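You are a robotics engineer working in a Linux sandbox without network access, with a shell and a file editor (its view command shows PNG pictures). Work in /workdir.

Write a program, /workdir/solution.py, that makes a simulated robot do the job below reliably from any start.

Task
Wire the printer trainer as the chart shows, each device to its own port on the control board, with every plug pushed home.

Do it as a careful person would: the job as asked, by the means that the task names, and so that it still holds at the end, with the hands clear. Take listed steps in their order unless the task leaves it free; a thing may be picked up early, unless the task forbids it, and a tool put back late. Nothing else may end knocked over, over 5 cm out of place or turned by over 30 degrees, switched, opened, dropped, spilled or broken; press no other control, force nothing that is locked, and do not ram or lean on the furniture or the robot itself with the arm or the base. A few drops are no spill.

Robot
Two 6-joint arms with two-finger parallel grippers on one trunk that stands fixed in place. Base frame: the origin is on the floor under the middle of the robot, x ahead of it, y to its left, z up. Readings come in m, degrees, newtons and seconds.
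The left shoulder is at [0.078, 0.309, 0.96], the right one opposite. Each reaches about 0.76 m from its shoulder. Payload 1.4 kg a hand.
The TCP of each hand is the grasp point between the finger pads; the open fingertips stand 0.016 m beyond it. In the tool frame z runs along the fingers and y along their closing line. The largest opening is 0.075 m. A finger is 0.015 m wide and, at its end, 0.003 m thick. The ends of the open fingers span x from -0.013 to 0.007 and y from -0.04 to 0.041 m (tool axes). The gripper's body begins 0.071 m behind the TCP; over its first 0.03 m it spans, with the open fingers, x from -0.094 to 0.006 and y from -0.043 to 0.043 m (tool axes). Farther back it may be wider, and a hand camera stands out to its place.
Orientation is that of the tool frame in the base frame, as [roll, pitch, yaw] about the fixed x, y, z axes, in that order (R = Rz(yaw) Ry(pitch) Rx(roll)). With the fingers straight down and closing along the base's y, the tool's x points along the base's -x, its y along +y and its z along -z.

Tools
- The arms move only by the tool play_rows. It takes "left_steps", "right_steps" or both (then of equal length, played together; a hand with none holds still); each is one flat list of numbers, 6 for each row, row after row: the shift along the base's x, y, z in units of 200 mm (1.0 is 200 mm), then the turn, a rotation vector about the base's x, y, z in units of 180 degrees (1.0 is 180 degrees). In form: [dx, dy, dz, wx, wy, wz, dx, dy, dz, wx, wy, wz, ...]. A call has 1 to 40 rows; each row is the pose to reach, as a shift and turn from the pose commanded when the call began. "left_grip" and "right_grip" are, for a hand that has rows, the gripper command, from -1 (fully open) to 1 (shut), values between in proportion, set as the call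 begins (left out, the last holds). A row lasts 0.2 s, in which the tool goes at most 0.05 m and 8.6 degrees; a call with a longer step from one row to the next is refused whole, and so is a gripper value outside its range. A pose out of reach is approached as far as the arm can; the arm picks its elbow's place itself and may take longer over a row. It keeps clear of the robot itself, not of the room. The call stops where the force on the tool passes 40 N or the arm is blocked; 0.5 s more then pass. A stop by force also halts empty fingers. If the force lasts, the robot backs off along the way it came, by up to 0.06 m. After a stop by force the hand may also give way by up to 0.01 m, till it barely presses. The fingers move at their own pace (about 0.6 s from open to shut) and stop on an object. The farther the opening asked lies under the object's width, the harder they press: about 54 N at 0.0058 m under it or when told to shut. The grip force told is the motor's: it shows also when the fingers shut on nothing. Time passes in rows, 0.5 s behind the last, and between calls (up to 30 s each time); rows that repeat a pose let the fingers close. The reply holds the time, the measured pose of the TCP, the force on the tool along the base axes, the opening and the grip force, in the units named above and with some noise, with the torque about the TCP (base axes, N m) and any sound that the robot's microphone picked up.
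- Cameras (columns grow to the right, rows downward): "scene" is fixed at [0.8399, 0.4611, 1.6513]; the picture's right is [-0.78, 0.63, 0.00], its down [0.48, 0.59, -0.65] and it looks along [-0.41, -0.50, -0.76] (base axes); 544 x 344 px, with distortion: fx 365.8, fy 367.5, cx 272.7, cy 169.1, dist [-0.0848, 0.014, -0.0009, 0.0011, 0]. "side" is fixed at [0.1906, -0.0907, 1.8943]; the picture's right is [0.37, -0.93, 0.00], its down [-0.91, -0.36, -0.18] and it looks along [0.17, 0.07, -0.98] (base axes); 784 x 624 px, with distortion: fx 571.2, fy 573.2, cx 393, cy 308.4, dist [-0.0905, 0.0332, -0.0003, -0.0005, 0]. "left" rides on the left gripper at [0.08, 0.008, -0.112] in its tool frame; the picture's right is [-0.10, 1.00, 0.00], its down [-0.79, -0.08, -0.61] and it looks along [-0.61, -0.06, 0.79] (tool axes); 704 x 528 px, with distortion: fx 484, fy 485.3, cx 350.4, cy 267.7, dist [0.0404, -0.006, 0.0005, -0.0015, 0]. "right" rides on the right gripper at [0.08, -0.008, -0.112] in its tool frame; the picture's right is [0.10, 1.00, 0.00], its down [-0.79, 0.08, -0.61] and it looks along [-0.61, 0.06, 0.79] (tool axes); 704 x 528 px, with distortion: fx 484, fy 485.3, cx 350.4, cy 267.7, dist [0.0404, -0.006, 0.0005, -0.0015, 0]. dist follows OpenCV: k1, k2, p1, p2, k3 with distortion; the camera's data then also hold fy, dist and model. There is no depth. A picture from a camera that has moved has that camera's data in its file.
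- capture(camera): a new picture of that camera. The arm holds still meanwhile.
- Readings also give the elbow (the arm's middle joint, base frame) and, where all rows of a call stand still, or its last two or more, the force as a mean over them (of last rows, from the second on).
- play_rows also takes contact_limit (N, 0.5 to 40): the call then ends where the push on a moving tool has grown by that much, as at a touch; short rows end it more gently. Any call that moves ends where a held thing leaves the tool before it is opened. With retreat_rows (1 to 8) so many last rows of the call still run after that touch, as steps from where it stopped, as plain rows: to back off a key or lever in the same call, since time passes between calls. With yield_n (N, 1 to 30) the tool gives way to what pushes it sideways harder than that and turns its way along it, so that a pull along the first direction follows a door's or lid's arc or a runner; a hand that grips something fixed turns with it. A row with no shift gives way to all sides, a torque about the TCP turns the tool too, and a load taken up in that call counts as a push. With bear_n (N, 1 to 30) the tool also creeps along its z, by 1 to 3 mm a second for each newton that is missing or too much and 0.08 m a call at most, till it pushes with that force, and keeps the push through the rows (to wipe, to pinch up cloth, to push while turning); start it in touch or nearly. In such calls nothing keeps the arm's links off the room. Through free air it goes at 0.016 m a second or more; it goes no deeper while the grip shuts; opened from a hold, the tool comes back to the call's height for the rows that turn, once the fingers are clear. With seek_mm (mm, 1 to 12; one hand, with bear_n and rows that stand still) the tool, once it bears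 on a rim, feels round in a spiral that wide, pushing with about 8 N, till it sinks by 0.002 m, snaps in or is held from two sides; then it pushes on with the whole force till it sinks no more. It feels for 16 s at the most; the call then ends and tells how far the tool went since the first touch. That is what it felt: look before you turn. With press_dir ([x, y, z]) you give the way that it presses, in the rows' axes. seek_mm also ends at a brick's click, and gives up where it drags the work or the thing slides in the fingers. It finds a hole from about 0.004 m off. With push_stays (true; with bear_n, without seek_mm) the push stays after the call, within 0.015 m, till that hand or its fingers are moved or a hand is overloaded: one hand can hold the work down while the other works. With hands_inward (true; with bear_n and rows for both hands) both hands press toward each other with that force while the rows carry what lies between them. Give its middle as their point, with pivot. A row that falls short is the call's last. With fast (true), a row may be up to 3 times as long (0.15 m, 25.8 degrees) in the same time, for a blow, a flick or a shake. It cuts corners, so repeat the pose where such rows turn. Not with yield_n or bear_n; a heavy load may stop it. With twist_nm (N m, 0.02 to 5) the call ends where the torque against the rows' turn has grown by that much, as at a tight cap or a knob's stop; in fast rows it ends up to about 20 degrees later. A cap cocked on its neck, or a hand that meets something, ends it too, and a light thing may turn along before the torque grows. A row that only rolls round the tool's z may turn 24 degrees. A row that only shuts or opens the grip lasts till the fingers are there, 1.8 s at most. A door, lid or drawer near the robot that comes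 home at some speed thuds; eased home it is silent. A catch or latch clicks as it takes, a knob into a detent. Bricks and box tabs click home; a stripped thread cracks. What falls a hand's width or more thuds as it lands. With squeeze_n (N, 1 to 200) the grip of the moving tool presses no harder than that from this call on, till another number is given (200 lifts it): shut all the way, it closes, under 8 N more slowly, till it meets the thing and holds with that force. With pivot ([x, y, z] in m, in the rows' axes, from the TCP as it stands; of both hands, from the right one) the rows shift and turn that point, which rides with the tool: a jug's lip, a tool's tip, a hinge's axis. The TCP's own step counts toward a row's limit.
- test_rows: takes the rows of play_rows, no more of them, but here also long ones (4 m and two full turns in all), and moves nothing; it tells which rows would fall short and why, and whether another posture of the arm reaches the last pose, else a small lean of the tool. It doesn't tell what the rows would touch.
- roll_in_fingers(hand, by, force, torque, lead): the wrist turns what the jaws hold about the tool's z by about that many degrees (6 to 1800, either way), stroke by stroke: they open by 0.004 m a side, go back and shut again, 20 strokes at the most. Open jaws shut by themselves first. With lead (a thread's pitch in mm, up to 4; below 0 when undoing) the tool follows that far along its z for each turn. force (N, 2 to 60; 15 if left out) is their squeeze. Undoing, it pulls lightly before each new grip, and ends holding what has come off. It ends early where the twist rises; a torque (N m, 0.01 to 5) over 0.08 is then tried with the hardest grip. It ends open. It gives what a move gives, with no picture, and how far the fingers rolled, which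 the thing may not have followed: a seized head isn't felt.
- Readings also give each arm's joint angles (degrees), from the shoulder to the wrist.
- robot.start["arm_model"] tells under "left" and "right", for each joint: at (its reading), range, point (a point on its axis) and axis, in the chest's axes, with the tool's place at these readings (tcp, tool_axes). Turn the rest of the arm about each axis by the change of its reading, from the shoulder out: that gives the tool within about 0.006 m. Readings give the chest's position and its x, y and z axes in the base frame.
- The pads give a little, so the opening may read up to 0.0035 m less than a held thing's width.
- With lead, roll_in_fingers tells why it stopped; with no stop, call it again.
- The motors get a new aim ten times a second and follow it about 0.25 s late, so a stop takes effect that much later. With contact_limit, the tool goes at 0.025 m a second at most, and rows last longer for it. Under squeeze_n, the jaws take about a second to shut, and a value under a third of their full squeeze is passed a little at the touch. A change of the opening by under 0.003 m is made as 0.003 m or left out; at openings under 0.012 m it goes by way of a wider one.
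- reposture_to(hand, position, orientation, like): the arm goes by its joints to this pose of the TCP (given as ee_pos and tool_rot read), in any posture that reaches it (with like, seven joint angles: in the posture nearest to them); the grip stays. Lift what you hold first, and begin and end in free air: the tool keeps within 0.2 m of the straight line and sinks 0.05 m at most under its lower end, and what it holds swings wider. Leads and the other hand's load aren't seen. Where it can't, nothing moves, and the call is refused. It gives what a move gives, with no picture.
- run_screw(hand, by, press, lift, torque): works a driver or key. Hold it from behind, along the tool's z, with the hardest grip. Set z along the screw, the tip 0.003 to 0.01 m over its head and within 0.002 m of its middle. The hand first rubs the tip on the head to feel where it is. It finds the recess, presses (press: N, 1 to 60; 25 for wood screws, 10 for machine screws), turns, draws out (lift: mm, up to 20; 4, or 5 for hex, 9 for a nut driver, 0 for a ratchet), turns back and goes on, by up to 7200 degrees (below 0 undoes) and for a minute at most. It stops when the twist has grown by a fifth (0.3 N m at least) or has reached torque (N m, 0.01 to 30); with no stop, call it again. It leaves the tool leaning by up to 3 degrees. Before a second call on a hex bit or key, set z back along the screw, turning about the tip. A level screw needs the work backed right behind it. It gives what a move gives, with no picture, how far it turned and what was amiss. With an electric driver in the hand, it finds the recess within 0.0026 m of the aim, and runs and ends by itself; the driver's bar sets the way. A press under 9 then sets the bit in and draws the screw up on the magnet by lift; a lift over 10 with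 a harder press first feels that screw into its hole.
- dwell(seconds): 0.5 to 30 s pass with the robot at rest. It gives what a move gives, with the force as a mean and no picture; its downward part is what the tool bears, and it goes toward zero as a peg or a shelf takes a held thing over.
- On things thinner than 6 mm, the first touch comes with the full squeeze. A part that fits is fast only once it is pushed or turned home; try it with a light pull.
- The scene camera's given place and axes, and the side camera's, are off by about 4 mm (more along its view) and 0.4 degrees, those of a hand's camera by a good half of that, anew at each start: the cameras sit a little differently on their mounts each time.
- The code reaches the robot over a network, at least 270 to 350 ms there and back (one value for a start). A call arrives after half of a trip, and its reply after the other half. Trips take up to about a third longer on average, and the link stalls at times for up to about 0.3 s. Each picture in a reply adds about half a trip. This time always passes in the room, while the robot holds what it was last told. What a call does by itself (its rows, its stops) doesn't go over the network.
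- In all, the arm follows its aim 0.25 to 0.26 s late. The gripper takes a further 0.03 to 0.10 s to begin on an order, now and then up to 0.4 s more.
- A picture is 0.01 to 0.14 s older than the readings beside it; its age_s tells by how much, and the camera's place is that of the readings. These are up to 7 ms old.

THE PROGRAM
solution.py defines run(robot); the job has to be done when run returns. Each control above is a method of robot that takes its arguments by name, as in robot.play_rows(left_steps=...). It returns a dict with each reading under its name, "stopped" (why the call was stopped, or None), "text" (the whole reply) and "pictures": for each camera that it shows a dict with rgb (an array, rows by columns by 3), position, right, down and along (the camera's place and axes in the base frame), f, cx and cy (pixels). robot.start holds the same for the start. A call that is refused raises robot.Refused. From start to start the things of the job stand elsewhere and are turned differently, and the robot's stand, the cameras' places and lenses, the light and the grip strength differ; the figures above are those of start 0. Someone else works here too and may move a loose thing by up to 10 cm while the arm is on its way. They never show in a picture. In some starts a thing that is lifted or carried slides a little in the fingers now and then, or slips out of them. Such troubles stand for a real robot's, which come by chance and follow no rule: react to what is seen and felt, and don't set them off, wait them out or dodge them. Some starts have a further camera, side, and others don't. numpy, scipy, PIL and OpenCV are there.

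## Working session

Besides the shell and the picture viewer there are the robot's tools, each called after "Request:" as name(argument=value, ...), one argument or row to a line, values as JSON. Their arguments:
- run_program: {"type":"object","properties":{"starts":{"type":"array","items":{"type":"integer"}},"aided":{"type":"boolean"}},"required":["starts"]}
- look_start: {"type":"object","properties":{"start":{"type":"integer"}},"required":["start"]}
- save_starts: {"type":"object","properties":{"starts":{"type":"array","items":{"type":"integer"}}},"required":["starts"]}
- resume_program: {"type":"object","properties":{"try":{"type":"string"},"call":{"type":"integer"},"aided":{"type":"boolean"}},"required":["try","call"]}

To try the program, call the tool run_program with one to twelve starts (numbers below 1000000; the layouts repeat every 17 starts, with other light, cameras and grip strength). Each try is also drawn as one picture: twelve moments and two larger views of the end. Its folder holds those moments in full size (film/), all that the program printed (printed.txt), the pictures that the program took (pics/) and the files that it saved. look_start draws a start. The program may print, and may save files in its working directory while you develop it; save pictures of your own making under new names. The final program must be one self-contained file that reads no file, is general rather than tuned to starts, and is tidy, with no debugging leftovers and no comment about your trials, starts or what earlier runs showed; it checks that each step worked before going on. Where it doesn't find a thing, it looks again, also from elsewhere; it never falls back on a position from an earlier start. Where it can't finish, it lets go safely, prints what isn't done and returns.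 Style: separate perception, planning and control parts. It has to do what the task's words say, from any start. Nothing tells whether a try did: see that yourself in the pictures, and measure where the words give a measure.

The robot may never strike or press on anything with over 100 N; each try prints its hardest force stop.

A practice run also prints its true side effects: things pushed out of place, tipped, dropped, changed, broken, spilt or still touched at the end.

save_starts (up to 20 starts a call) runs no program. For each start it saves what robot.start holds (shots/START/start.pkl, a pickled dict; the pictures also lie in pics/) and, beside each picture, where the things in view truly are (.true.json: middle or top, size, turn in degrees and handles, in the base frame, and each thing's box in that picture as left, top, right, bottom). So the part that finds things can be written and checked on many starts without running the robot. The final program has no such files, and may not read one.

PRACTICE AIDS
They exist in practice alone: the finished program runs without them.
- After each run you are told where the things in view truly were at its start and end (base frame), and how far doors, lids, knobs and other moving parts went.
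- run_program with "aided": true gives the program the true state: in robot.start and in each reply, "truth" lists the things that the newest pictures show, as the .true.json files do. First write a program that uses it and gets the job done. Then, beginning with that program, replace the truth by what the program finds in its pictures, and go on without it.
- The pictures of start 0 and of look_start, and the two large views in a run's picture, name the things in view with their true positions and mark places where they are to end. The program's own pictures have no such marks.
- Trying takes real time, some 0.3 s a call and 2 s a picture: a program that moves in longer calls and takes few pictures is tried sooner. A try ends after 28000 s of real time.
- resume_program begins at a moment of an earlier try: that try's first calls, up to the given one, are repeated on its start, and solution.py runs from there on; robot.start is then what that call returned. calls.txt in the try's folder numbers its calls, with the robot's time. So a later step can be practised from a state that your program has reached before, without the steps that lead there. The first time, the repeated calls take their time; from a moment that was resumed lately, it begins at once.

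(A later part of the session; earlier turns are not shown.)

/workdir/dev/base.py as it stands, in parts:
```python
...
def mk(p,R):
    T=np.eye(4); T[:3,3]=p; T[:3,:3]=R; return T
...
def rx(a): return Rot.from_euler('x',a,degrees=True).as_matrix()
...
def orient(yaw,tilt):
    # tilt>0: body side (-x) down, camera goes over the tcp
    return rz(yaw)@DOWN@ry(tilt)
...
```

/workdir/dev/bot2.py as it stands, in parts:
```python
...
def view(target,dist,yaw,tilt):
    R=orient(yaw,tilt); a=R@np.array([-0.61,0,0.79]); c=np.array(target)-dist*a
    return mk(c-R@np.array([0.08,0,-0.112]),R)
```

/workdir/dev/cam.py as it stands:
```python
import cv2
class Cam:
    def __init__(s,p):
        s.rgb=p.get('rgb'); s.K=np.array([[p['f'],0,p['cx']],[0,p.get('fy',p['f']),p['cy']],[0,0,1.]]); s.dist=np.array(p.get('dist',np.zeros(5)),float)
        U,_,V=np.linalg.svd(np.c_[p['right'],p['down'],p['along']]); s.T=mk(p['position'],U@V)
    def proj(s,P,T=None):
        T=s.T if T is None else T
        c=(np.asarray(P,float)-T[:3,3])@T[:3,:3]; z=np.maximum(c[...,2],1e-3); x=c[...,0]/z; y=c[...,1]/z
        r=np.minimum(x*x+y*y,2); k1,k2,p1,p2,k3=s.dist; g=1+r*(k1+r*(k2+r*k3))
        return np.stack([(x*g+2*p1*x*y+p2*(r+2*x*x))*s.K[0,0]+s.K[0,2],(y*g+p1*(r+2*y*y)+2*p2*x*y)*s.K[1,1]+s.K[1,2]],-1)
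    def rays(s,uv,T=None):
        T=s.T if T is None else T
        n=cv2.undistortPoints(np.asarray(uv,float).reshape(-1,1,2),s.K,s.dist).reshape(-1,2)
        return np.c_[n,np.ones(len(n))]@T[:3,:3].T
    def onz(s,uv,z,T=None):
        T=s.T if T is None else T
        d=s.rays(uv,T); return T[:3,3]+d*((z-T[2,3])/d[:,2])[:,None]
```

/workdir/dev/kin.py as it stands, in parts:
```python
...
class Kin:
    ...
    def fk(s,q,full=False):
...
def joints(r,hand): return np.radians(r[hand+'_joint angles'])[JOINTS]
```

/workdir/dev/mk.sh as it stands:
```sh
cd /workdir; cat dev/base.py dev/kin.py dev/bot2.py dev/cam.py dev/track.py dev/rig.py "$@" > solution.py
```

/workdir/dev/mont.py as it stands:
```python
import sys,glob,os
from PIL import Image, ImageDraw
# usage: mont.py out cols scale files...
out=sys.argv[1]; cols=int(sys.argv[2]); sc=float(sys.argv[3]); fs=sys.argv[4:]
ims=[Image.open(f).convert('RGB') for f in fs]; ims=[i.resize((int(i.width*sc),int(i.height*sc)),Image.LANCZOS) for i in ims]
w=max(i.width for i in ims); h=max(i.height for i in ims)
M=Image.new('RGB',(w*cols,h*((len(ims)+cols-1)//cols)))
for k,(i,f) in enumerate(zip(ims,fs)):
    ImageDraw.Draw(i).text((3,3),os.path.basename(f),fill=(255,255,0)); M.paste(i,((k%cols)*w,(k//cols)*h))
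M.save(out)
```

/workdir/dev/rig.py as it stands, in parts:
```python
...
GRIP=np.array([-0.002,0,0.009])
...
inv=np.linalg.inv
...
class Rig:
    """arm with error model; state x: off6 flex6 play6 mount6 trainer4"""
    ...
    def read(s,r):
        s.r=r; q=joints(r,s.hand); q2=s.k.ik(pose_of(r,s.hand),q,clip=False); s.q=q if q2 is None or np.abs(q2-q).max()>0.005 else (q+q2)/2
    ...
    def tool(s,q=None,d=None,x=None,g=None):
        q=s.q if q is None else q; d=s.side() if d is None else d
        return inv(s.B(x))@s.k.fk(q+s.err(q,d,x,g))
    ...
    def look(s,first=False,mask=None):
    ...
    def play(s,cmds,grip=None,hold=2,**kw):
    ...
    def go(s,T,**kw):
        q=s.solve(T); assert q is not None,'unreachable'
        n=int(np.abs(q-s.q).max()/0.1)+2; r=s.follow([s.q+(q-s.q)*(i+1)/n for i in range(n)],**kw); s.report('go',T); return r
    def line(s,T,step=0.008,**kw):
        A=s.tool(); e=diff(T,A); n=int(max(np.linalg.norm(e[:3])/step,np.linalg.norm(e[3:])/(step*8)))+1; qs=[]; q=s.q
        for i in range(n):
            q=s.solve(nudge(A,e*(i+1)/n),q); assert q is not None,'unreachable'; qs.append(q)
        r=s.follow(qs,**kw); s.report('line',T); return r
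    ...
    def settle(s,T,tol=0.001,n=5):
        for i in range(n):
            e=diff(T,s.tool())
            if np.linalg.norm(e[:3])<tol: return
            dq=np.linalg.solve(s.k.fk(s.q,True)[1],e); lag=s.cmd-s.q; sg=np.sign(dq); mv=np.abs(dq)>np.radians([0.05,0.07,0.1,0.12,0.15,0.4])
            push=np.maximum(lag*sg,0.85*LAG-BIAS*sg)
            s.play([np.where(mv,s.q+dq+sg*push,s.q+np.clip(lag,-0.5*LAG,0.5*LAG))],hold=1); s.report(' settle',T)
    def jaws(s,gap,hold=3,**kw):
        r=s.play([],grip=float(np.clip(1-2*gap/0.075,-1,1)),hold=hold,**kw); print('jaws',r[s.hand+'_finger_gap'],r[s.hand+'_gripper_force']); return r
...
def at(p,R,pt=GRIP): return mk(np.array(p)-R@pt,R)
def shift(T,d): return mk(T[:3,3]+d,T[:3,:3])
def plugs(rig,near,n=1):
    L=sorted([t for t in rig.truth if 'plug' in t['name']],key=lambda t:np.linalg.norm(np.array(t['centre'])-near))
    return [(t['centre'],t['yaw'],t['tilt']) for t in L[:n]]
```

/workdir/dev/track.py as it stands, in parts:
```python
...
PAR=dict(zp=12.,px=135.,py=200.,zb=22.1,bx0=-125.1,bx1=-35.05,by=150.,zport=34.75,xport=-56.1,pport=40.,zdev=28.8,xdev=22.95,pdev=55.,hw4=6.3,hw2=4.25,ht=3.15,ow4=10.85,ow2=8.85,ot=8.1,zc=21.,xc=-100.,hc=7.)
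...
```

View /workdir/start0/pics/000_side.png

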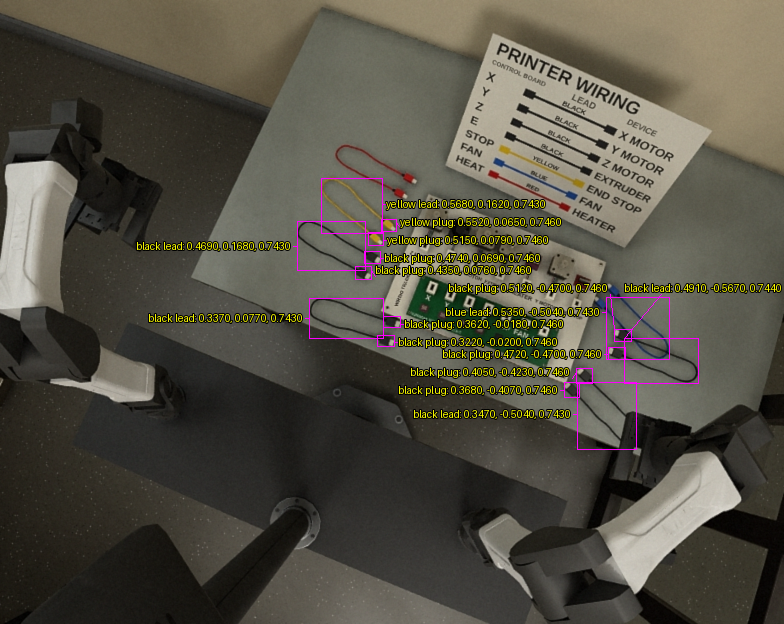

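```bash
cd /workdir; ls runs/008_start0 runs/008_start0/pics runs/003_start0/pics; cat runs/008_start0/out.txt; cat runs/008_start0/calls.txt | cut -c1-150 | head -60
```

```text
runs/003_start0/pics:
000_left.json
000_left.png
000_right.json
000_right.png
000_scene.json
000_scene.png
000_side.json
000_side.png
002_right.json
002_right.png
005_right.json
005_right.png
007_right.json
007_right.png
010_right.json
010_right.png
012_right.json
012_right.png
015_right.json
015_right.png
017_right.json
017_right.png
020_right.json
020_right.png
022_right.json
022_right.png
025_right.json
025_right.png
027_right.json
027_right.png
031_left.json
031_left.png
034_left.json
034_left.png
036_left.json
036_left.png
039_left.json
039_left.png
042_left.json
042_left.png

runs/008_start0:
calls.txt
film
film.png
log.pkl
out.txt
pics
printed.txt
solution.py
state.pkl

runs/008_start0/pics:
000_left.json
000_left.png
000_right.json
000_right.png
000_scene.json
000_scene.png
000_side.json
000_side.png
004_right.json
004_right.png
007_right.json
007_right.png
010_right.json
010_right.png
012_right.json
012_right.png
015_right.json
015_right.png
025_right.json
025_right.png
030_right.json
030_right.png
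032_right.json
032_right.png
035_right.json
035_right.png
036_side.json
036_side.png
039_right.json
039_right.png
047_right.json
047_right.png
050_right.json
050_right.png
052_right.json
052_right.png
055_right.json
055_right.png
057_right.json
057_right.png
062_right.json
062_right.png
063_side.json
063_side.png
go t 2.2 err [-1.1  1.8  0.4] [0.3 0.  0.2] F [3.7, -1.3, 0.7] gap 0.0749 0.1 lag [ 0.1 -1.2  0.7 -0.9  0.3  0.8]
go t 5.3 err [-2.3  2.4 -0.6] [ 0.6  0.7 -0. ] F [-5.4, -2.3, -0.8] gap 0.0749 0.1 lag [ 0.1  1.  -0.9 -1.   0.8  0.7]
look good 307 innov mm [ 2.1 -5.2 -1.2] deg [-2.81 -0.4   4.13]
go t 11.3 err [-0.6  0.9 -0.1] [-0.3  0.1  0.4] F [-7.1, 2.3, 0.7] gap 0.0749 0.1 lag [-0.4  1.3 -1.  -0.7 -1.1 -0.7]
look good 372 innov mm [0.1 7.5 1.4] deg [0.27 0.03 0.04]
go t 20.3 err [ 0.  -2.5  0.2] [0.1 0.1 0.1] F [-6.6, -2.0, -0.4] gap 0.0749 0.0 lag [ 0.4  1.2 -0.8  0.5  1.1  1.2]
look good 247 innov mm [-1.1  0.5  0.6] deg [ 0.1  -0.09  0.07]
go t 23.9 err [-1.  -2.5  0.1] [-0.5  0.2 -0.3] F [-8.1, 1.7, -1.0] gap 0.0749 0.0 lag [-0.1  1.4 -1.   0.4 -1.3 -0.9]
look good 201 innov mm [-0.3  1.5  0.1] deg [ 0.08 -0.34 -0.09]
go t 27.1 err [-0.6 -3.3  0.3] [-0.4 -0.  -0.6] F [-7.4, 4.6, 0.8] gap 0.0749 0.0 lag [ 0.   1.5 -1.1  0.9  0.8 -1. ]
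look good 0 innov mm [0. 0. 0.] deg [0. 0. 0.]
jaws 0.0323 0.1
line t 31.8 err [-0.6 -2.4  2.9] [-0.2 -0.1 -0.2] F [-0.1, -1.0, 2.5] gap 0.0323 0.1 lag [ 0.3  1.6  1.  -0.9 -0.9  0. ]
 settle t 33.0 err [-1.4  0.4 -1.9] [ 0.2  0.4 -0. ] F [-0.6, -0.1, 2.5] gap 0.0323 0.1 lag [ 0.4  1.3  1.  -1.1 -0.5 -0. ]
 settle t 34.4 err [-1.3  2.3 -2.1] [0.2 0.5 0.2] F [5.2, -4.1, -1.8] gap 0.0323 0.0 lag [ 0.1 -1.5  0.4 -0.4 -0.5 -0. ]
 settle t 35.7 err [ 0.3  1.5 -2.3] [-0.   0.1  0.2] F [1.9, -1.8, -2.4] gap 0.0323 0.0 lag [-0.2 -1.7 -0.8 -0.5 -0.5  0. ]
 settle t 37.0 err [ 0.2  1.2 -2.1] [-0.   0.1  0.2] F [0.1, 0.2, -2.2] gap 0.0323 0.1 lag [-0.4 -1.9 -0.4  0.5 -0.5  0. ]
 settle t 38.3 err [-0.5  1.2 -1.8] [0.1 0.3 0.1] F [2.9, 0.0, -3.4] gap 0.0323 0.1 lag [-0.5 -2.2 -0.4  0.5 -0.4  0. ]
look good 0 innov mm [0. 0. 0.] deg [0. 0. 0.]
line t 40.9 err [-1.8  0.9  0.1] [0.  0.3 0.1] F [-1.6, 1.2, 1.7] gap 0.0323 0.2 lag [-0.1  1.5  0.4 -0.7 -0.1  0.2]
 settle t 42.2 err [-1.6  1.  -0.6] [0.  0.3 0.1] F [-5.1, 3.2, 2.5] gap 0.032 0.1 lag [-0.2  1.6 -1.2 -0.4 -0.1  0.1]
 settle t 43.5 err [ 0.4  0.2 -0.3] [-0.   0.2  0.1] F [-8.8, 6.5, 3.1] gap 0.0323 0.3 lag [-0.2  1.3 -0.7 -0.8 -0.1  0.1]
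look good 0 innov mm [0. 0. 0.] deg [0. 0. 0.]
jaws 0.0166 6.8
look good 0 innov mm [0. 0. 0.] deg [0. 0. 0.]
line t 51.2 err [-0.8  2.  -5.7] [0.4 0.7 0.2] F [-0.2, -0.8, -1.9] gap 0.0166 6.1 lag [ 0.1 -2.5 -0.5  0.4  0.   0. ]
look good 0 innov mm [0. 0. 0.] deg [0. 0. 0.]
[([0.512, -0.47, 0.746], 0.0, 88), ([0.472, -0.468, 0.788], 0.0, 90), ([0.405, -0.423, 0.746], -23.0, 90)]
line t 56.2 err [-3.3  0.2 -2.2] [0.5 0.5 0. ] F [5.6, -1.2, -1.9] gap 0.0166 6.5 lag [ 0.3 -1.6  0.5 -0.7  1.5  1. ]
look good 23 innov mm [0. 0. 0.] deg [0. 0. 0.]
line t 58.8 err [-4.1 -1.9 -1.4] [ 0.4  0.8 -0.3] F [0.3, -0.6, 1.7] gap 0.0166 6.3 lag [ 0.6  1.1  0.7 -1.2  1.3  0.9]
 settle t 60.1 err [0.7 1.  0.1] [0.  0.2 0.2] F [-0.4, -0.9, -2.8] gap 0.0166 6.1 lag [ 0.4 -1.4 -0.4 -1.4  1.3  0.4]
 settle t 61.4 err [2.7 1.8 0.3] [-0.2 -0.3  0.5] F [5.5, -0.8, -2.5] gap 0.0166 6.6 lag [-0.2 -1.5  0.9 -1.1  0.3  0.4]
 settle t 62.7 err [-0.8  1.  -1.4] [-0.2  0.2  0.2] F [5.6, 0.4, -1.5] gap 0.0166 6.3 lag [-0.4 -1.6  0.7  0.6  0.3  0.4]
 settle t 64.0 err [-2.8  0.4 -0.3] [-0.   0.7  0.1] F [0.5, 0.6, -3.4] gap 0.0166 6.3 lag [-0.5 -1.6 -0.8  0.1 -0.9  0.3]
 settle t 65.5 err [-3.4  0.1 -0.8] [0.  0.8 0. ] F [-0.6, 0.2, -1.5] gap 0.0166 6.8 lag [-0.5 -0.8 -0.5 -1.2 -1.   0.3]
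look good 55 innov mm [0. 0. 0.] deg [0. 0. 0.]
[([0.439, -0.414, 0.758], 0.0, 40)]
line t 68.6 err [-3.2 -1.8 -1.3] [ 0.   0.6 -0.3] F [0.6, -0.9, -2.1] gap 0.0166 6.0 lag [ 0.4 -1.6 -0.1  0.3  1.   0.8]
look good 60 innov mm [0. 0. 0.] deg [0. 0. 0.]
[([0.438, -0.404, 0.758], -1.0, 40)]
line t 71.7 err [-3.4 -5.9 -1. ] [-0.9  0.7 -0.7] F [-0.7, -1.4, -3.7] gap 0.0166 6.4 lag [ 0.6 -1.9 -0.8  0.2  0.   0.6]
look good 54 innov mm [0. 0. 0.] deg [0. 0. 0.]
[([0.438, -0.403, 0.76], -1.0, 39)]
line t 74.7 err [-3.4 -9.7 -1.7] [-1.   0.4 -1.1] F [2.1, -4.2, -2.8] gap 0.0166 6.4 lag [ 1.1 -1.9 -0.1  0.6 -1.9  0.7]
look good 59 innov mm [0. 0. 0.] deg [0. 0. 0.]
[([0.438, -0.402, 0.761], -1.0, 38)]
line t 78.3 err [ -2.9 -12.7  -0.7] [-1.6  0.3 -1.3] F [2.9, -4.2, -3.5] gap 0.0166 6.5 lag [ 1.3 -1.8  0.1  0.8 -2.5  0.8]
look good 58 innov mm [0. 0. 0.] deg [0. 0. 0.]
[([0.438, -0.402, 0.762], -1.0, 36)]
line t 80.5 err [-2.  -3.6 -2.3] [-1.3  0.5 -0.3] F [2.6, -0.6, -3.0] gap 0.0166 6.5 lag [-0.1 -2.1  0.1  0.  -2.2 -0.9]
jaws 0.016 54.0
line t 84.4 err [-0.8  1.3 -1.6] [-0.1  0.2  0.2] F [-0.4, 1.0, -3.3] gap 0.016 54.3 lag [-0.3 -1.7 -1.1  0.8 -1.  -0.7]
look good 26 innov mm [0. 0. 0.] deg [0. 0. 0.]
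[([0.405, -0.423, 0.746], -23.0, 90), ([0.44, -0.398, 0.794], 1.0, 37), ([0.368, -0.407, 0.746], -23.0, 90)]
1 2.2 s play_rows
2 5.3 s play_rows
3 5.6 s capture
4 11.3 s play_rows
5 11.8 s capture
6 20.3 s play_rows
7 20.7 s capture
8 23.9 s play_rows
9 24.3 s capture
10 27.1 s play_rows
11 27.6 s capture
12 29.5 s play_rows
13 31.8 s play_rows
14 33.0 s play_rows
15 34.4 s play_rows
16 35.7 s play_rows
17 37.0 s play_rows
18 38.3 s play_rows
19 38.6 s capture
20 40.9 s play_rows
21 42.2 s play_rows
22 43.5 s play_rows
23 43.9 s capture
24 47.9 s play_rows
25 48.3 s capture
26 51.2 s play_rows
27 51.5 s capture
28 52.2 s capture
29 56.2 s play_rows
30 56.7 s capture
31 58.8 s play_rows
32 60.1 s play_rows
33 61.4 s play_rows
34 62.7 s play_rows
35 64.0 s play_rows
36 65.5 s play_rows
37 65.9 s capture
38 68.6 s play_rows
39 69.0 s capture
40 71.7 s play_rows
41 72.1 s capture
42 74.7 s play_rows
43 75.2 s capture
44 78.3 s play_rows
45 78.8 s capture
46 80.5 s play_rows
47 82.1 s play_rows
48 84.4 s play_rows
49 84.8 s capture
50 85.4 s capture
```

```bash
cd /workdir; python3 dev/mont.py /tmp/m.png 3 0.7 runs/008_start0/pics/004_right.png runs/008_start0/pics/012_right.png runs/008_start0/pics/025_right.png runs/008_start0/pics/035_right.png runs/008_start0/pics/047_right.png runs/008_start0/pics/062_right.png; ls runs/005_start0/pics/*left.png
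```

```text
runs/005_start0/pics/000_left.png
runs/005_start0/pics/005_left.png
runs/005_start0/pics/008_left.png
runs/005_start0/pics/012_left.png
runs/005_start0/pics/014_left.png
runs/005_start0/pics/017_left.png
runs/005_start0/pics/019_left.png
```

View /tmp/m.png

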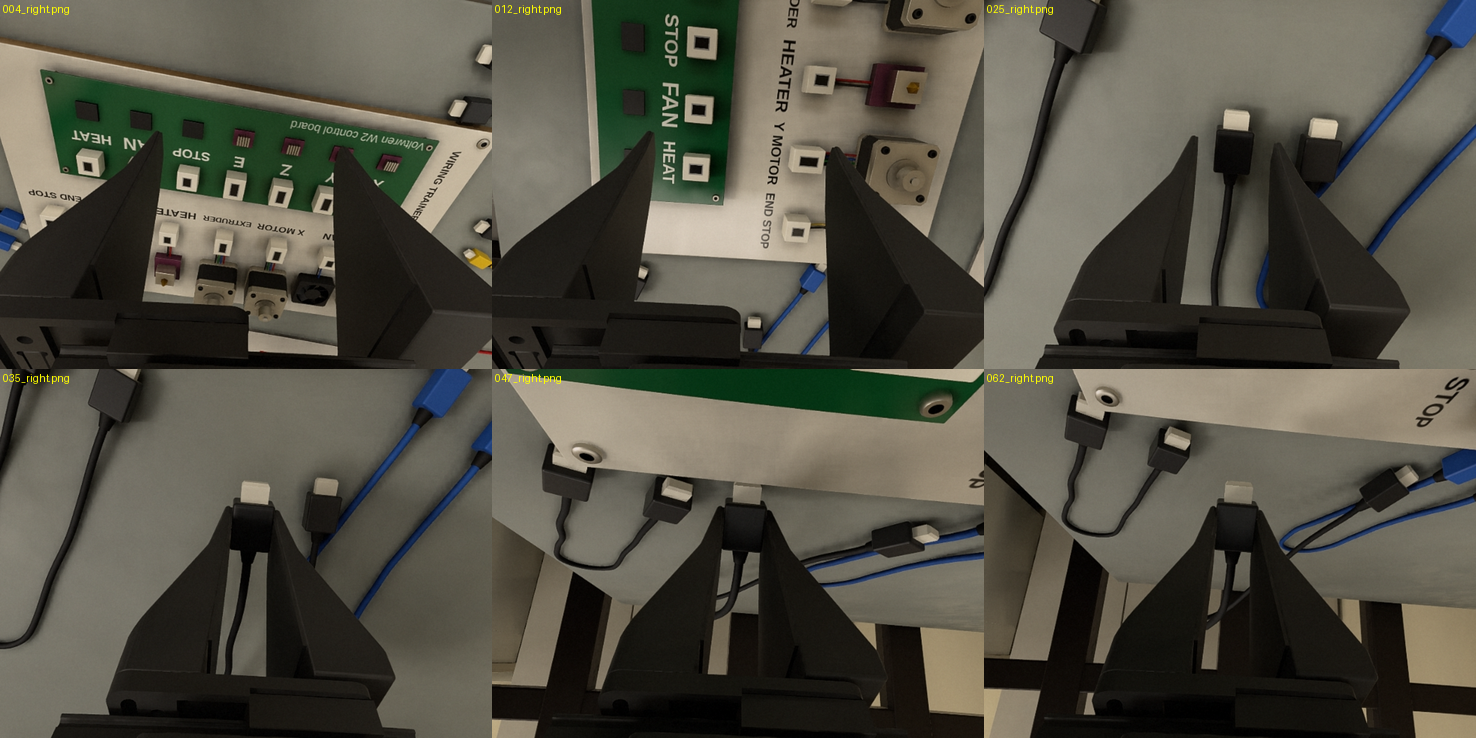

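```bash
cd /workdir; cat > /tmp/k.py <<'E'
import pickle,numpy as np
for f in ('base','kin'): exec(open(f'/workdir/dev/{f}.py').read())
st=pickle.load(open('shots/0/start.pkl','rb'))
for run in ('004_start0','004_start17'):
    L=pickle.load(open(f'runs/{run}/log.pkl','rb')); A=[];Bq=[]
    for tag,r in L:
        if 'qcmd' in r:
            h=r['hand']; k=Kin(st,h); q=joints(r,h); T,J,_=k.fk(q,True)
            A.append(J.T@np.r_[r[h+'_ft_force'],r[h+'_torque']]); Bq.append(r['qcmd']-q)
    A=np.array(A);Bq=np.array(Bq)
    for j in range(6):
        c=np.linalg.lstsq(np.c_[Bq[:,j],np.ones(len(A))],A[:,j],rcond=None)[0]; print(run,j,np.round(c,2),'res',np.round(np.std(A[:,j]-c[0]*Bq[:,j]-c[1]),3),'lag p10/p90',np.round(np.degrees(np.percentile(Bq[:,j],[5,25,75,95])),2))
print(st['arm_model']['right'])
E
python3 /tmp/k.py; python3 dev/mont.py /tmp/m.png 3 0.7 runs/005_start0/pics/0{05,08,12,14,17,19}_left.png
```

```text
004_start0 0 [-43.33  -0.06] res 0.686 lag p10/p90 [-0.42 -0.21  0.3   0.46]
004_start0 1 [22.99  0.33] res 0.521 lag p10/p90 [-2.19 -1.57  1.32  1.82]
004_start0 2 [-86.39   0.3 ] res 1.121 lag p10/p90 [-1.41 -1.    0.91  1.43]
004_start0 3 [69.05  0.4 ] res 1.253 lag p10/p90 [-1.26 -0.94  0.73  0.99]
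004_start0 4 [-5.74  0.01] res 0.129 lag p10/p90 [-1.22 -0.96  1.01  1.26]
004_start0 5 [-2.39  0.08] res 0.295 lag p10/p90 [-1.02 -0.86  0.87  1.13]
004_start17 0 [-26.87  -0.09] res 0.738 lag p10/p90 [-0.43 -0.3   0.36  0.41]
004_start17 1 [25.26  0.24] res 0.458 lag p10/p90 [-1.94 -1.63  1.38  1.59]
004_start17 2 [-123.51   -0.18] res 0.711 lag p10/p90 [-1.37 -0.95  0.71  1.  ]
004_start17 3 [79.25  0.21] res 1.285 lag p10/p90 [-0.92 -0.72  0.69  1.04]
004_start17 4 [-3.78  0.01] res 0.129 lag p10/p90 [-1.27 -0.95  0.94  1.35]
004_start17 5 [-3.24  0.06] res 0.293 lag p10/p90 [-1.12 -0.89  0.78  0.92]
{'at': [-40.97, 4.39, 0.0, 101.07, 74.73, 90.25, -40.1], 'range': [[-148.0, 173.0], [-88.0, 118.0], [0.0, 0.0], [2.0, 175.0], [-88.0, 88.0], [2.0, 178.0], [-118.0, 118.0]], 'point': [[0.06, -0.3, -0.0409], [0.0751, -0.3131, 0.0], [0.0751, -0.3131, 0.0], [0.0904, -0.3263, 0.2632], [0.2807, -0.4916, 0.2558], [0.3104, -0.5174, 0.1816], [0.2804, -0.4915, 0.1465]], 'axis': [[0.0, 0.0, 1.0], [0.6556, 0.7551, 0.0], [0.0, 0.0, 0.0], [0.6556, 0.7551, 0.0], [0.6556, 0.7551, 0.0], [-0.7551, 0.6556, 0.0033], [-0.0053, -0.0011, -1.0]], 'slides': [False, False, False, False, False, False, False], 'tcp': [0.2357, -0.491, 0.0157], 'tool_axes': [[-0.9999, 0.0151, 0.0053], [0.0151, 0.9999, -0.0012], [-0.0053, -0.0011, -1.0]]}
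```

View /tmp/m.png

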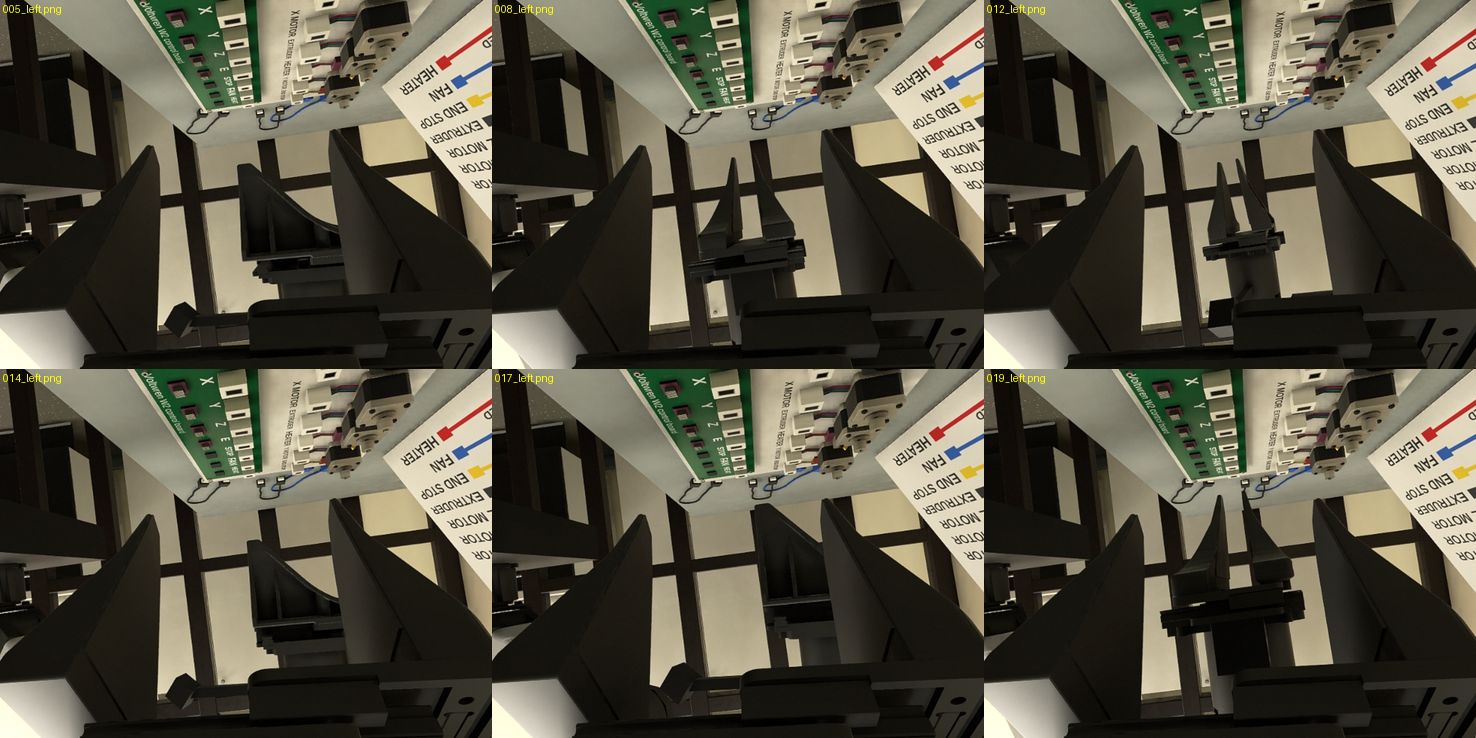

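```bash
cd /workdir; cat > dev/util.py <<'E'
import sys,copy
class Count:
    def __init__(s,robot,n=0): s._r=robot; s.n=n; s.start=robot.start; s.Refused=robot.Refused
    def __getattr__(s,k):
        f=getattr(s._r,k)
        def g(**kw):
            r=f(**kw); s.n+=1; return r
        return g
def mark(a,name):
    r,l=a.robot,a.log; a.robot=None; a.log=[]; pickle.dump((r.n,a.__dict__),open(name+'.pkl','wb')) if False else pickle.dump((r.n,{k:v for k,v in a.__dict__.items() if k not in('k','cam')}),open(name+'.pkl','wb')); a.robot,a.log=r,l; print('MARK',name,r.n)
def unmark(robot,path,start=0):
    n,d=pickle.load(open(path,'rb')); st=pickle.load(open('/workdir/shots/%d/start.pkl'%start,'rb'))
    a=Rig.__new__(Rig); a.__dict__.update(d); a.k=Kin(st,a.hand); a.robot=Count(robot,n); return a
def truth_plug(a,near):
    c,yaw,tilt=plugs(a,np.array(near))[0]; return np.array(c),yaw,tilt
E
cat > dev/e6.py <<'E'
def run(robot):
    sys.stdout=open('out.txt','w',buffering=1); robot=Count(robot)
    B=mk([0.51,-0.19,0.74],np.eye(3)); a=Rig(robot,'right',robot.start,B)
    def tp():
        T=a.B()@a.tool(); c,yaw,tilt=truth_plug(a,T[:3,3]); print('   plug',c,yaw,tilt,'in tool',np.round((inv(T)@np.r_[c,1])[:3]*1e3,1))
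    try:
        a.go(shift(a.tool(),[0.05,0.1,-0.04]))
        for t,d,yaw,tilt in [((-0.05,0,0.025),0.3,0,0),((-0.03,-0.08,0.025),0.26,80,-10),((-0.03,-0.1,0.025),0.26,-80,-10),((-0.03,-0.13,0.025),0.25,-90,20)]:
            a.go(view(t,d,yaw,tilt),hold=3); a.look(True)
        R=orient(-90,15); p=np.array([0.472,-0.476,0.7495])-B[:3,3]; T=at(p,R)
        a.go(shift(T,[0,0,0.04]),grip=1-2*0.032/0.075)
        a.line(shift(T,[0,0,0.015]))
        a.line(shift(T,[0,0,0.001]),step=0.004); a.settle(shift(T,[0,0,0.001]),0.0015); a.look(); tp(); mark(a,'around')
        a.jaws(0,hold=8,squeeze_n=20); a.look(); tp()
        a.line(shift(T,[0,0,0.05]))
        R=orient(-90,-35); W=np.array([-0.07,-0.2,0])
        a.line(at(W+[0,-0.03,0.04],R),step=0.02)
        a.line(at(W+[0,-0.025,0.023],R)); a.settle(at(W+[0,-0.025,0.023],R),0.002); a.look(); tp(); mark(a,'wall')
        a.jaws(0,hold=4,squeeze_n=2); a.look(); tp()
        for dy,z in ((-0.014,0.024),(-0.006,0.026),(0.002,0.027),(0.008,0.027)):
            a.line(at(W+[0,dy,z],R),step=0.002); a.look(); tp()
        a.line(at(W+[0,-0.008,0.03],R)); a.jaws(0,squeeze_n=200); a.line(at(W+[0,-0.01,0.06],R)); a.look(); tp(); mark(a,'turned')
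    finally:
        pickle.dump(a.log,open('log.pkl','wb'))
E
sh dev/mk.sh dev/util.py dev/e6.py
```

```text
(no output)
```

Request:
run_program(
  starts=[0],
  aided=true,
)

```text
start 0: the program ran to its end; ended at 72 s after 37 calls; force stops 0; side effects: lead e a is still touched; picture: runs/009_start0/film.png
truly, at the start (base frame, m): black lead middle [0.337, 0.077, 0.743]; black plug middle [0.322, -0.02, 0.746], turned -177.0 degrees; black plug middle [0.362, -0.018, 0.746], turned -177.0 degrees; black lead middle [0.347, -0.504, 0.743]; black plug middle [0.368, -0.407, 0.746], turned -23.0 degrees; black plug middle [0.405, -0.423, 0.746], turned -23.0 degrees; black lead middle [0.469, 0.168, 0.743]; black plug middle [0.435, 0.076, 0.746], turned 171.0 degrees; black plug middle [0.474, 0.069, 0.746], turned 171.0 degrees; black lead middle [0.491, -0.567, 0.744]; black plug middle [0.472, -0.47, 0.746], turned 0.0 degrees; black plug middle [0.512, -0.47, 0.746], turned 0.0 degrees; yellow lead middle [0.568, 0.162, 0.743]; yellow plug middle [0.515, 0.079, 0.746], turned 159.0 degrees; yellow plug middle [0.552, 0.065, 0.746], turned 159.0 degrees; blue lead middle [0.535, -0.504, 0.743]
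truly, at the end (base frame, m): black lead middle [0.337, 0.077, 0.743]; black plug middle [0.322, -0.02, 0.746], turned -177.0 degrees; black plug middle [0.362, -0.018, 0.746], turned -177.0 degrees; black lead middle [0.347, -0.504, 0.743]; black plug middle [0.368, -0.407, 0.746], turned -23.0 degrees; black plug middle [0.405, -0.423, 0.746], turned -23.0 degrees; black lead middle [0.469, 0.168, 0.743]; black plug middle [0.435, 0.076, 0.746], turned 171.0 degrees; black plug middle [0.474, 0.069, 0.746], turned 171.0 degrees; black lead middle [0.455, -0.492, 0.815]; black plug middle [0.44, -0.4, 0.793], turned 1.0 degrees; black plug middle [0.528, -0.437, 0.75], turned -41.0 degrees; yellow lead middle [0.568, 0.162, 0.743]; yellow plug middle [0.515, 0.079, 0.746], turned 159.0 degrees; yellow plug middle [0.552, 0.065, 0.746], turned 159.0 degrees; blue lead middle [0.535, -0.504, 0.743]
```

```bash
cd /workdir; tail -n +10 runs/009_start0/out.txt | grep -v look; python3 dev/mont.py /tmp/m.png 4 0.55 $(ls runs/009_start0/pics/*right.png | tail -8)
```

```text
go t 27.0 err [-3.1 -3.7 -0.3] [-0.2  0.  -0.7] F [-7.8, 5.1, 0.9] gap 0.0323 0.0 lag [ 0.1  1.8 -2.   1.3  0.9 -0.9]
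line t 29.1 err [-0.9 -2.4  0.9] [-0.1 -0.1 -0.3] F [-0.4, -0.5, 2.4] gap 0.0323 0.0 lag [ 0.4  1.5  0.5 -0.5 -0.9  0. ]
line t 31.2 err [-0.6 -3.4  2.6] [-0.3 -0.3 -0.4] F [0.9, -0.8, 2.6] gap 0.0323 0.1 lag [ 0.4  1.7  0.5 -0.5  0.1 -0. ]
 settle t 32.4 err [-1.1 -0.6 -1.2] [-0.   0.1 -0.1] F [-8.4, 4.7, 2.4] gap 0.0323 0.4 lag [ 0.5  1.7 -1.   0.5  0.  -0. ]
 settle t 33.8 err [ 0.8  1.1 -0. ] [-0.1  0.   0.2] F [-7.0, 4.6, 0.5] gap 0.0323 0.0 lag [ 0.3  0.7 -0.8  0.5  0.1  0. ]
   plug [ 0.472 -0.47   0.746] 0.0 90 in tool [ 5.4  1.4 14.3]
MARK around 15
jaws 0.0166 15.9
   plug [ 0.475 -0.47   0.746] 0.0 90 in tool [ 5.3  3.7 15.1]
line t 41.4 err [ 0.6  2.3 -1.9] [0.2 0.4 0.2] F [-0.3, 0.4, -2.4] gap 0.0166 16.6 lag [-0.4 -2.1 -0.3  0.2 -0.  -0. ]
line t 45.3 err [-3.6 -0.5 -2.5] [ 0.3  0.6 -0.1] F [4.3, -1.9, -2.6] gap 0.0166 15.8 lag [ 0.3 -1.7  0.5 -0.7  1.2  0.8]
line t 47.4 err [-4.3 -0.6 -2.8] [ 0.2  0.5 -0.1] F [-0.8, 0.1, 2.1] gap 0.0166 16.6 lag [ 0.3  1.2  0.2 -0.5  1.1  0.9]
 settle t 48.8 err [-2.1  0.3 -2.2] [0.1 0.2 0. ] F [-6.1, -0.6, 0.3] gap 0.0166 16.1 lag [ 0.4  0.7 -1.1  0.6  0.5  0.4]
 settle t 50.0 err [-0.   0.2 -0.6] [0.2 0.1 0. ] F [-1.2, -0.4, -3.9] gap 0.0166 16.3 lag [ 0.2 -1.3 -1.1  0.7  0.5  0.4]
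   plug [ 0.441 -0.414  0.757] 0.0 40 in tool [ 4.8  3.3 10.1]
MARK wall 23
jaws 0.0166 6.6
   plug [ 0.442 -0.414  0.757] 0.0 40 in tool [ 5.1  3.9 10.3]
line t 55.5 err [-1.1 -2.3 -1.3] [ 0.3  0.1 -0.4] F [1.4, -1.7, -3.9] gap 0.0166 5.7 lag [ 0.6 -1.6 -0.1  0.7  1.3  0.9]
   plug [ 0.44  -0.405  0.757] -1.0 41 in tool [ 5.2  3.6 10.1]
line t 58.6 err [-2.1 -6.7 -1.5] [-1.   0.2 -0.7] F [0.2, -1.6, -4.4] gap 0.0166 6.5 lag [ 0.7 -1.8 -1.   0.9 -0.   0.7]
   plug [ 0.439 -0.403  0.759] -1.0 39 in tool [ 4.1  3.6 10.7]
line t 62.1 err [ -2.6 -11.7  -1.2] [-1.4  0.1 -1.4] F [-1.1, -4.0, -4.2] gap 0.0166 5.5 lag [ 1.3 -1.9 -0.9  1.  -2.3  0.6]
   plug [ 0.439 -0.402  0.761] -1.0 35 in tool [ 2.1  4.  11.4]
line t 65.8 err [ -2.2 -14.2   0.8] [-2.   0.1 -1.4] F [0.4, -3.5, -2.3] gap 0.017 6.4 lag [ 1.4 -1.7 -0.8  0.8 -2.9  0.7]
   plug [ 0.439 -0.4    0.763] -1.0 26 in tool [ 0.8  3.9 12.2]
line t 67.8 err [-2.9  0.4 -2. ] [-0.4  0.5  0.1] F [4.8, -0.4, -3.0] gap 0.0166 5.1 lag [-0.3 -1.7  0.5 -0.7 -1.3 -0.9]
jaws 0.016 54.0
line t 71.5 err [-0.7  1.7 -2.1] [0.  0.2 0.3] F [-0.6, 0.0, -2.9] gap 0.016 54.2 lag [-0.3 -1.7 -1.2  0.9 -0.8 -0.6]
   plug [ 0.44  -0.4    0.792] 1.0 27 in tool [ 2.8  3.1 11.8]
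MARK turned 37
```

View /tmp/m.png

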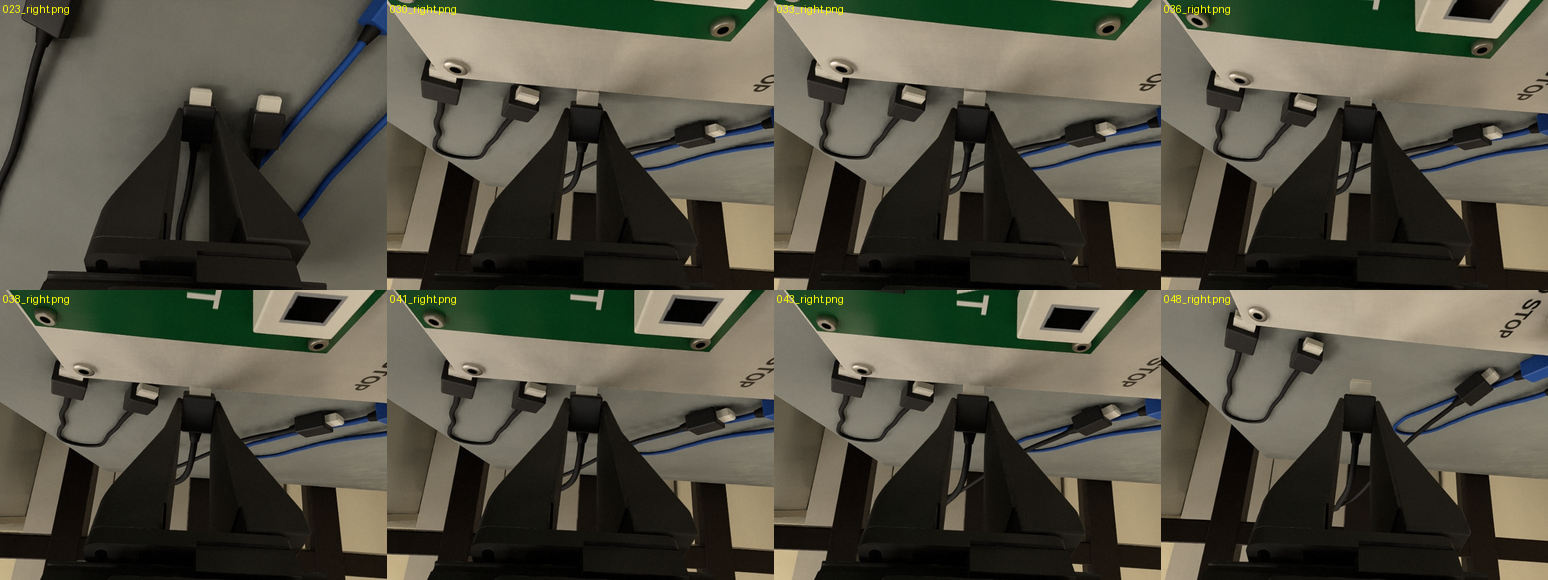

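```bash
cd /workdir; cat >> dev/util.py <<'E'
def tplug(a,show=True):
    T=a.tool(); c,yaw,tilt=truth_plug(a,(a.B0@T)[:3,3]); c=c-a.B0[:3,3]
    if show: print('   plug',np.round(c*1e3,1),yaw,tilt,'in tool',np.round((inv(T)@np.r_[c,1])[:3]*1e3,1),'tcp',np.round(T[:3,3]*1e3,1))
    return c,yaw,tilt
E
cat > dev/e7.py <<'E'
def run(robot):
    sys.stdout=open('out.txt','w',buffering=1); a=unmark(robot,'/workdir/runs/009_start0/wall.pkl')
    try:
        R=orient(-90,-35); W=np.array([-0.07,-0.2,0])
        a.jaws(0,hold=4,squeeze_n=1); a.look(); tplug(a)
        for dy,z in ((0.008,0.027),(0.014,0.027),(0.018,0.027),(0.022,0.027)):
            a.line(at(W+[0,dy,z],R),step=0.003); a.look(); tplug(a)
        a.line(at(W+[0,-0.008,0.03],R)); a.jaws(0,squeeze_n=200); a.line(at(W+[0,-0.01,0.06],R)); a.look(); c,yaw,tilt=tplug(a); mark(a,'turned')
        T=a.tool(); Pw=mk(c,rx(tilt if c[1]>(T@np.r_[GRIP,1])[1] else -tilt)); 
        Pw=Pw@mk([0,0,-0.0175],np.eye(3)); H=inv(T)@Pw
        S=np.array([PAR['xdev'],-110,PAR['zdev']])/1e3
        a.go(mk(S+[0,0,0.04],np.eye(3))@inv(H)); a.look(); tplug(a)
        T=mk(S+[0,0,0.004],np.eye(3))@inv(H); a.line(T,step=0.005); a.settle(T); a.look(); tplug(a); mark(a,'over')
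        r=a.play([],hold=3,bear_n=15,seek_mm=4,press_dir=[0,0,-1]); print(r['text']); a.look(); tplug(a)
    finally:
        pickle.dump(a.log,open('log.pkl','wb'))
E
sh dev/mk.sh dev/util.py dev/e7.py
```

```text
(no output)
```

Request:
resume_program(
  try="009_start0",
  call=23,
  aided=true,
)

```text
start 0: the program ran to its end; ended at 106 s after 23 calls; force stops 0; side effects: lead e a is still touched; lead e is still touched; picture: runs/010_start0/film.png
truly, at the start (base frame, m): black lead middle [0.337, 0.077, 0.743]; black plug middle [0.322, -0.02, 0.746], turned -177.0 degrees; black plug middle [0.362, -0.018, 0.746], turned -177.0 degrees; black lead middle [0.347, -0.504, 0.743]; black plug middle [0.368, -0.407, 0.746], turned -23.0 degrees; black plug middle [0.405, -0.423, 0.746], turned -23.0 degrees; black lead middle [0.469, 0.168, 0.743]; black plug middle [0.435, 0.076, 0.746], turned 171.0 degrees; black plug middle [0.474, 0.069, 0.746], turned 171.0 degrees; black lead middle [0.491, -0.567, 0.744]; black plug middle [0.472, -0.47, 0.746], turned 0.0 degrees; black plug middle [0.512, -0.47, 0.746], turned 0.0 degrees; yellow lead middle [0.568, 0.162, 0.743]; yellow plug middle [0.515, 0.079, 0.746], turned 159.0 degrees; yellow plug middle [0.552, 0.065, 0.746], turned 159.0 degrees; blue lead middle [0.535, -0.504, 0.743]
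truly, at the end (base frame, m): black lead middle [0.337, 0.077, 0.743]; black plug middle [0.322, -0.02, 0.746], turned -177.0 degrees; black plug middle [0.362, -0.018, 0.746], turned -177.0 degrees; black lead middle [0.347, -0.504, 0.743]; black plug middle [0.368, -0.407, 0.746], turned -23.0 degrees; black plug middle [0.405, -0.423, 0.746], turned -23.0 degrees; black lead middle [0.469, 0.168, 0.743]; black plug middle [0.435, 0.076, 0.746], turned 171.0 degrees; black plug middle [0.474, 0.069, 0.746], turned 171.0 degrees; black lead middle [0.561, -0.364, 0.846]; black plug middle [0.533, -0.3, 0.781], turned 2.0 degrees; black plug middle [0.527, -0.41, 0.755], turned -19.0 degrees; yellow lead middle [0.568, 0.162, 0.743]; yellow plug middle [0.515, 0.079, 0.746], turned 159.0 degrees; yellow plug middle [0.552, 0.065, 0.746], turned 159.0 degrees; blue lead middle [0.535, -0.504, 0.743]
```

```bash
cd /workdir; cat runs/010_start0/out.txt | grep -v look; python3 dev/mont.py /tmp/m.png 4 0.55 $(ls runs/010_start0/pics/*right.png | tail -8)
```

```text
jaws 0.0166 5.2
   plug [ -68. -224.   17.] 0.0 40 in tool [ 1.6  0.9 13.4] tcp [ -68.9 -217.7   28.9]
line t 56.5 err [ -1.7 -15.6   1.4] [-3.2  0.  -1.3] F [-0.6, -3.8, -4.2] gap 0.017 4.3 lag [ 1.1 -1.7 -0.8  1.  -2.3  0.6]
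   plug [ -70. -210.   24.] -1.0 29 in tool [-0.3 -0.1 14.3] tcp [ -69.7 -200.9   35.1]
line t 60.2 err [ -0.7 -15.1   2.5] [-3.1 -0.2 -1.3] F [4.8, -4.1, -2.1] gap 0.017 4.7 lag [ 1.1 -1.6  0.9  0.9 -4.   0.5]
   plug [ -70. -206.   26.] -1.0 12 in tool [-3.4 -0.1 15. ] tcp [ -69.7 -194.1   35.8]
line t 63.5 err [ -0.2 -14.1   2.4] [-2.8 -0.3 -1. ] F [1.7, -3.0, -0.5] gap 0.017 5.0 lag [ 1.1 -0.1 -0.1  1.1 -3.6  0.8]
   plug [ -70. -203.   26.] 0.0 0 in tool [-5.7 -0.  15.9] tcp [ -69.8 -188.8   35.1]
line t 67.2 err [ -0.5 -12.2   2.5] [-2.1 -0.2 -1. ] F [-2.6, -3.2, 0.5] gap 0.017 5.5 lag [ 1.1 -0.1 -0.8  0.7 -2.9  0.6]
   plug [ -70. -199.   27.] 0.0 15 in tool [-8.   0.1 16.4] tcp [ -69.9 -182.8   35.3]
line t 69.8 err [-3.2  2.5 -3. ] [-0.   0.6  0.3] F [6.6, 0.7, -2.1] gap 0.0166 4.6 lag [-0.5 -1.7  0.4 -0.6 -0.9 -0.8]
jaws 0.016 54.0
line t 73.7 err [-0.8  1.  -2. ] [-0.1  0.6  0.2] F [1.5, 0.7, -3.8] gap 0.016 54.2 lag [-0.3 -2.  -0.6  0.3  0.  -0.8]
   plug [ -71. -217.   55.] 1.0 14 in tool [-6.4 -1.2 16.4] tcp [ -69.8 -202.4   64.8]
MARK turned 37
go t 77.3 err [ 0.7 -1.1 -0.8] [ 0.1 -0.1 -0.1] F [-10.5, -1.5, -0.3] gap 0.016 54.3 lag [ 0.3  1.1 -0.8  0.7 -0.8  0.8]
   plug [  25. -111.   86.] 1.0 0 in tool [-6.9 -0.5 16. ] tcp [ 25.5 -98.9  98.5]
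line t 81.0 err [-0.4 -1.5  1.9] [-0.  -0.2 -0.1] F [0.3, -0.1, 1.8] gap 0.016 53.7 lag [ 0.3  1.7  0.4 -0.5  0.9 -0.7]
 settle t 82.3 err [-1.9 -1.3 -3.5] [-0.1  0.4 -0.1] F [-9.2, -1.5, 0.6] gap 0.016 53.8 lag [ 0.4  1.5 -1.2  0.6  0.5 -0.5]
 settle t 83.6 err [ 0.8 -0.2 -0.6] [ 0.  -0.1 -0. ] F [-3.0, -1.6, -2.8] gap 0.016 54.1 lag [ 0.4 -1.4 -1.   0.6  0.5 -0.5]
 settle t 85.0 err [ 0.1 -0.4 -0.3] [-0.   0.2 -0.1] F [7.1, 0.9, -1.1] gap 0.016 54.0 lag [ 0.2 -1.7  1.1  0.1  0.4 -0.4]
   plug [  24. -111.   50.] 1.0 1 in tool [-7.6 -0.9 16.4] tcp [ 25.  -98.1  62.6]
MARK over 44
   >> None {'the right tool went since the first touch': [-0.0004, 0.0003, -0.0024]}
time_s: 105.0
left_ee_pos: [0.2865, 0.4305, 1.0199]
left_tool_rot: [179.4, -0.5, -179.2]
left_ft_force: [-0.4, 0.1, 0.6]
left_mean force: [-0.02, 0.04, -0.04]
left_torque: [0.0, -0.01, -0.02]
left_finger_gap: 0.0749
left_gripper_force: 0.0
left_joint angles: [-25.5, 6.9, 0.0, 88.3, 85.0, 90.8, -24.7]
left_elbow: [0.107, 0.3219, 1.2219]
right_ee_pos: [0.535, -0.2927, 0.791]
right_tool_rot: [177.9, 18.9, 86.9]
right_ft_force: [4.5, 3.3, 11.3]
right_mean force: [-0.48, 0.92, 9.42]
right_torque: [-0.19, 0.16, -0.14]
right_finger_gap: 0.016
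right_gripper_force: 53.9
right_joint angles: [2.4, 53.1, 0.0, 69.6, 57.0, 109.0, 95.1]
right_elbow: [0.2909, -0.2899, 1.1192]
right joints allow a turn about the tool's z of: [20.0, -220.0]
the right tool went since the first touch: [-0.0004, 0.0003, -0.0024]
chest position: [-0.0001, -0.0, 0.96]
chest axes: [[1.0, 0.0, 0.0003], [0.0, 1.0, -0.0002], [-0.0003, 0.0002, 1.0]]
   plug [  23. -110.   41.] 2.0 0 in tool [-4.5 -1.1 14.4] tcp [  23.7 -100.5   52.7]
```

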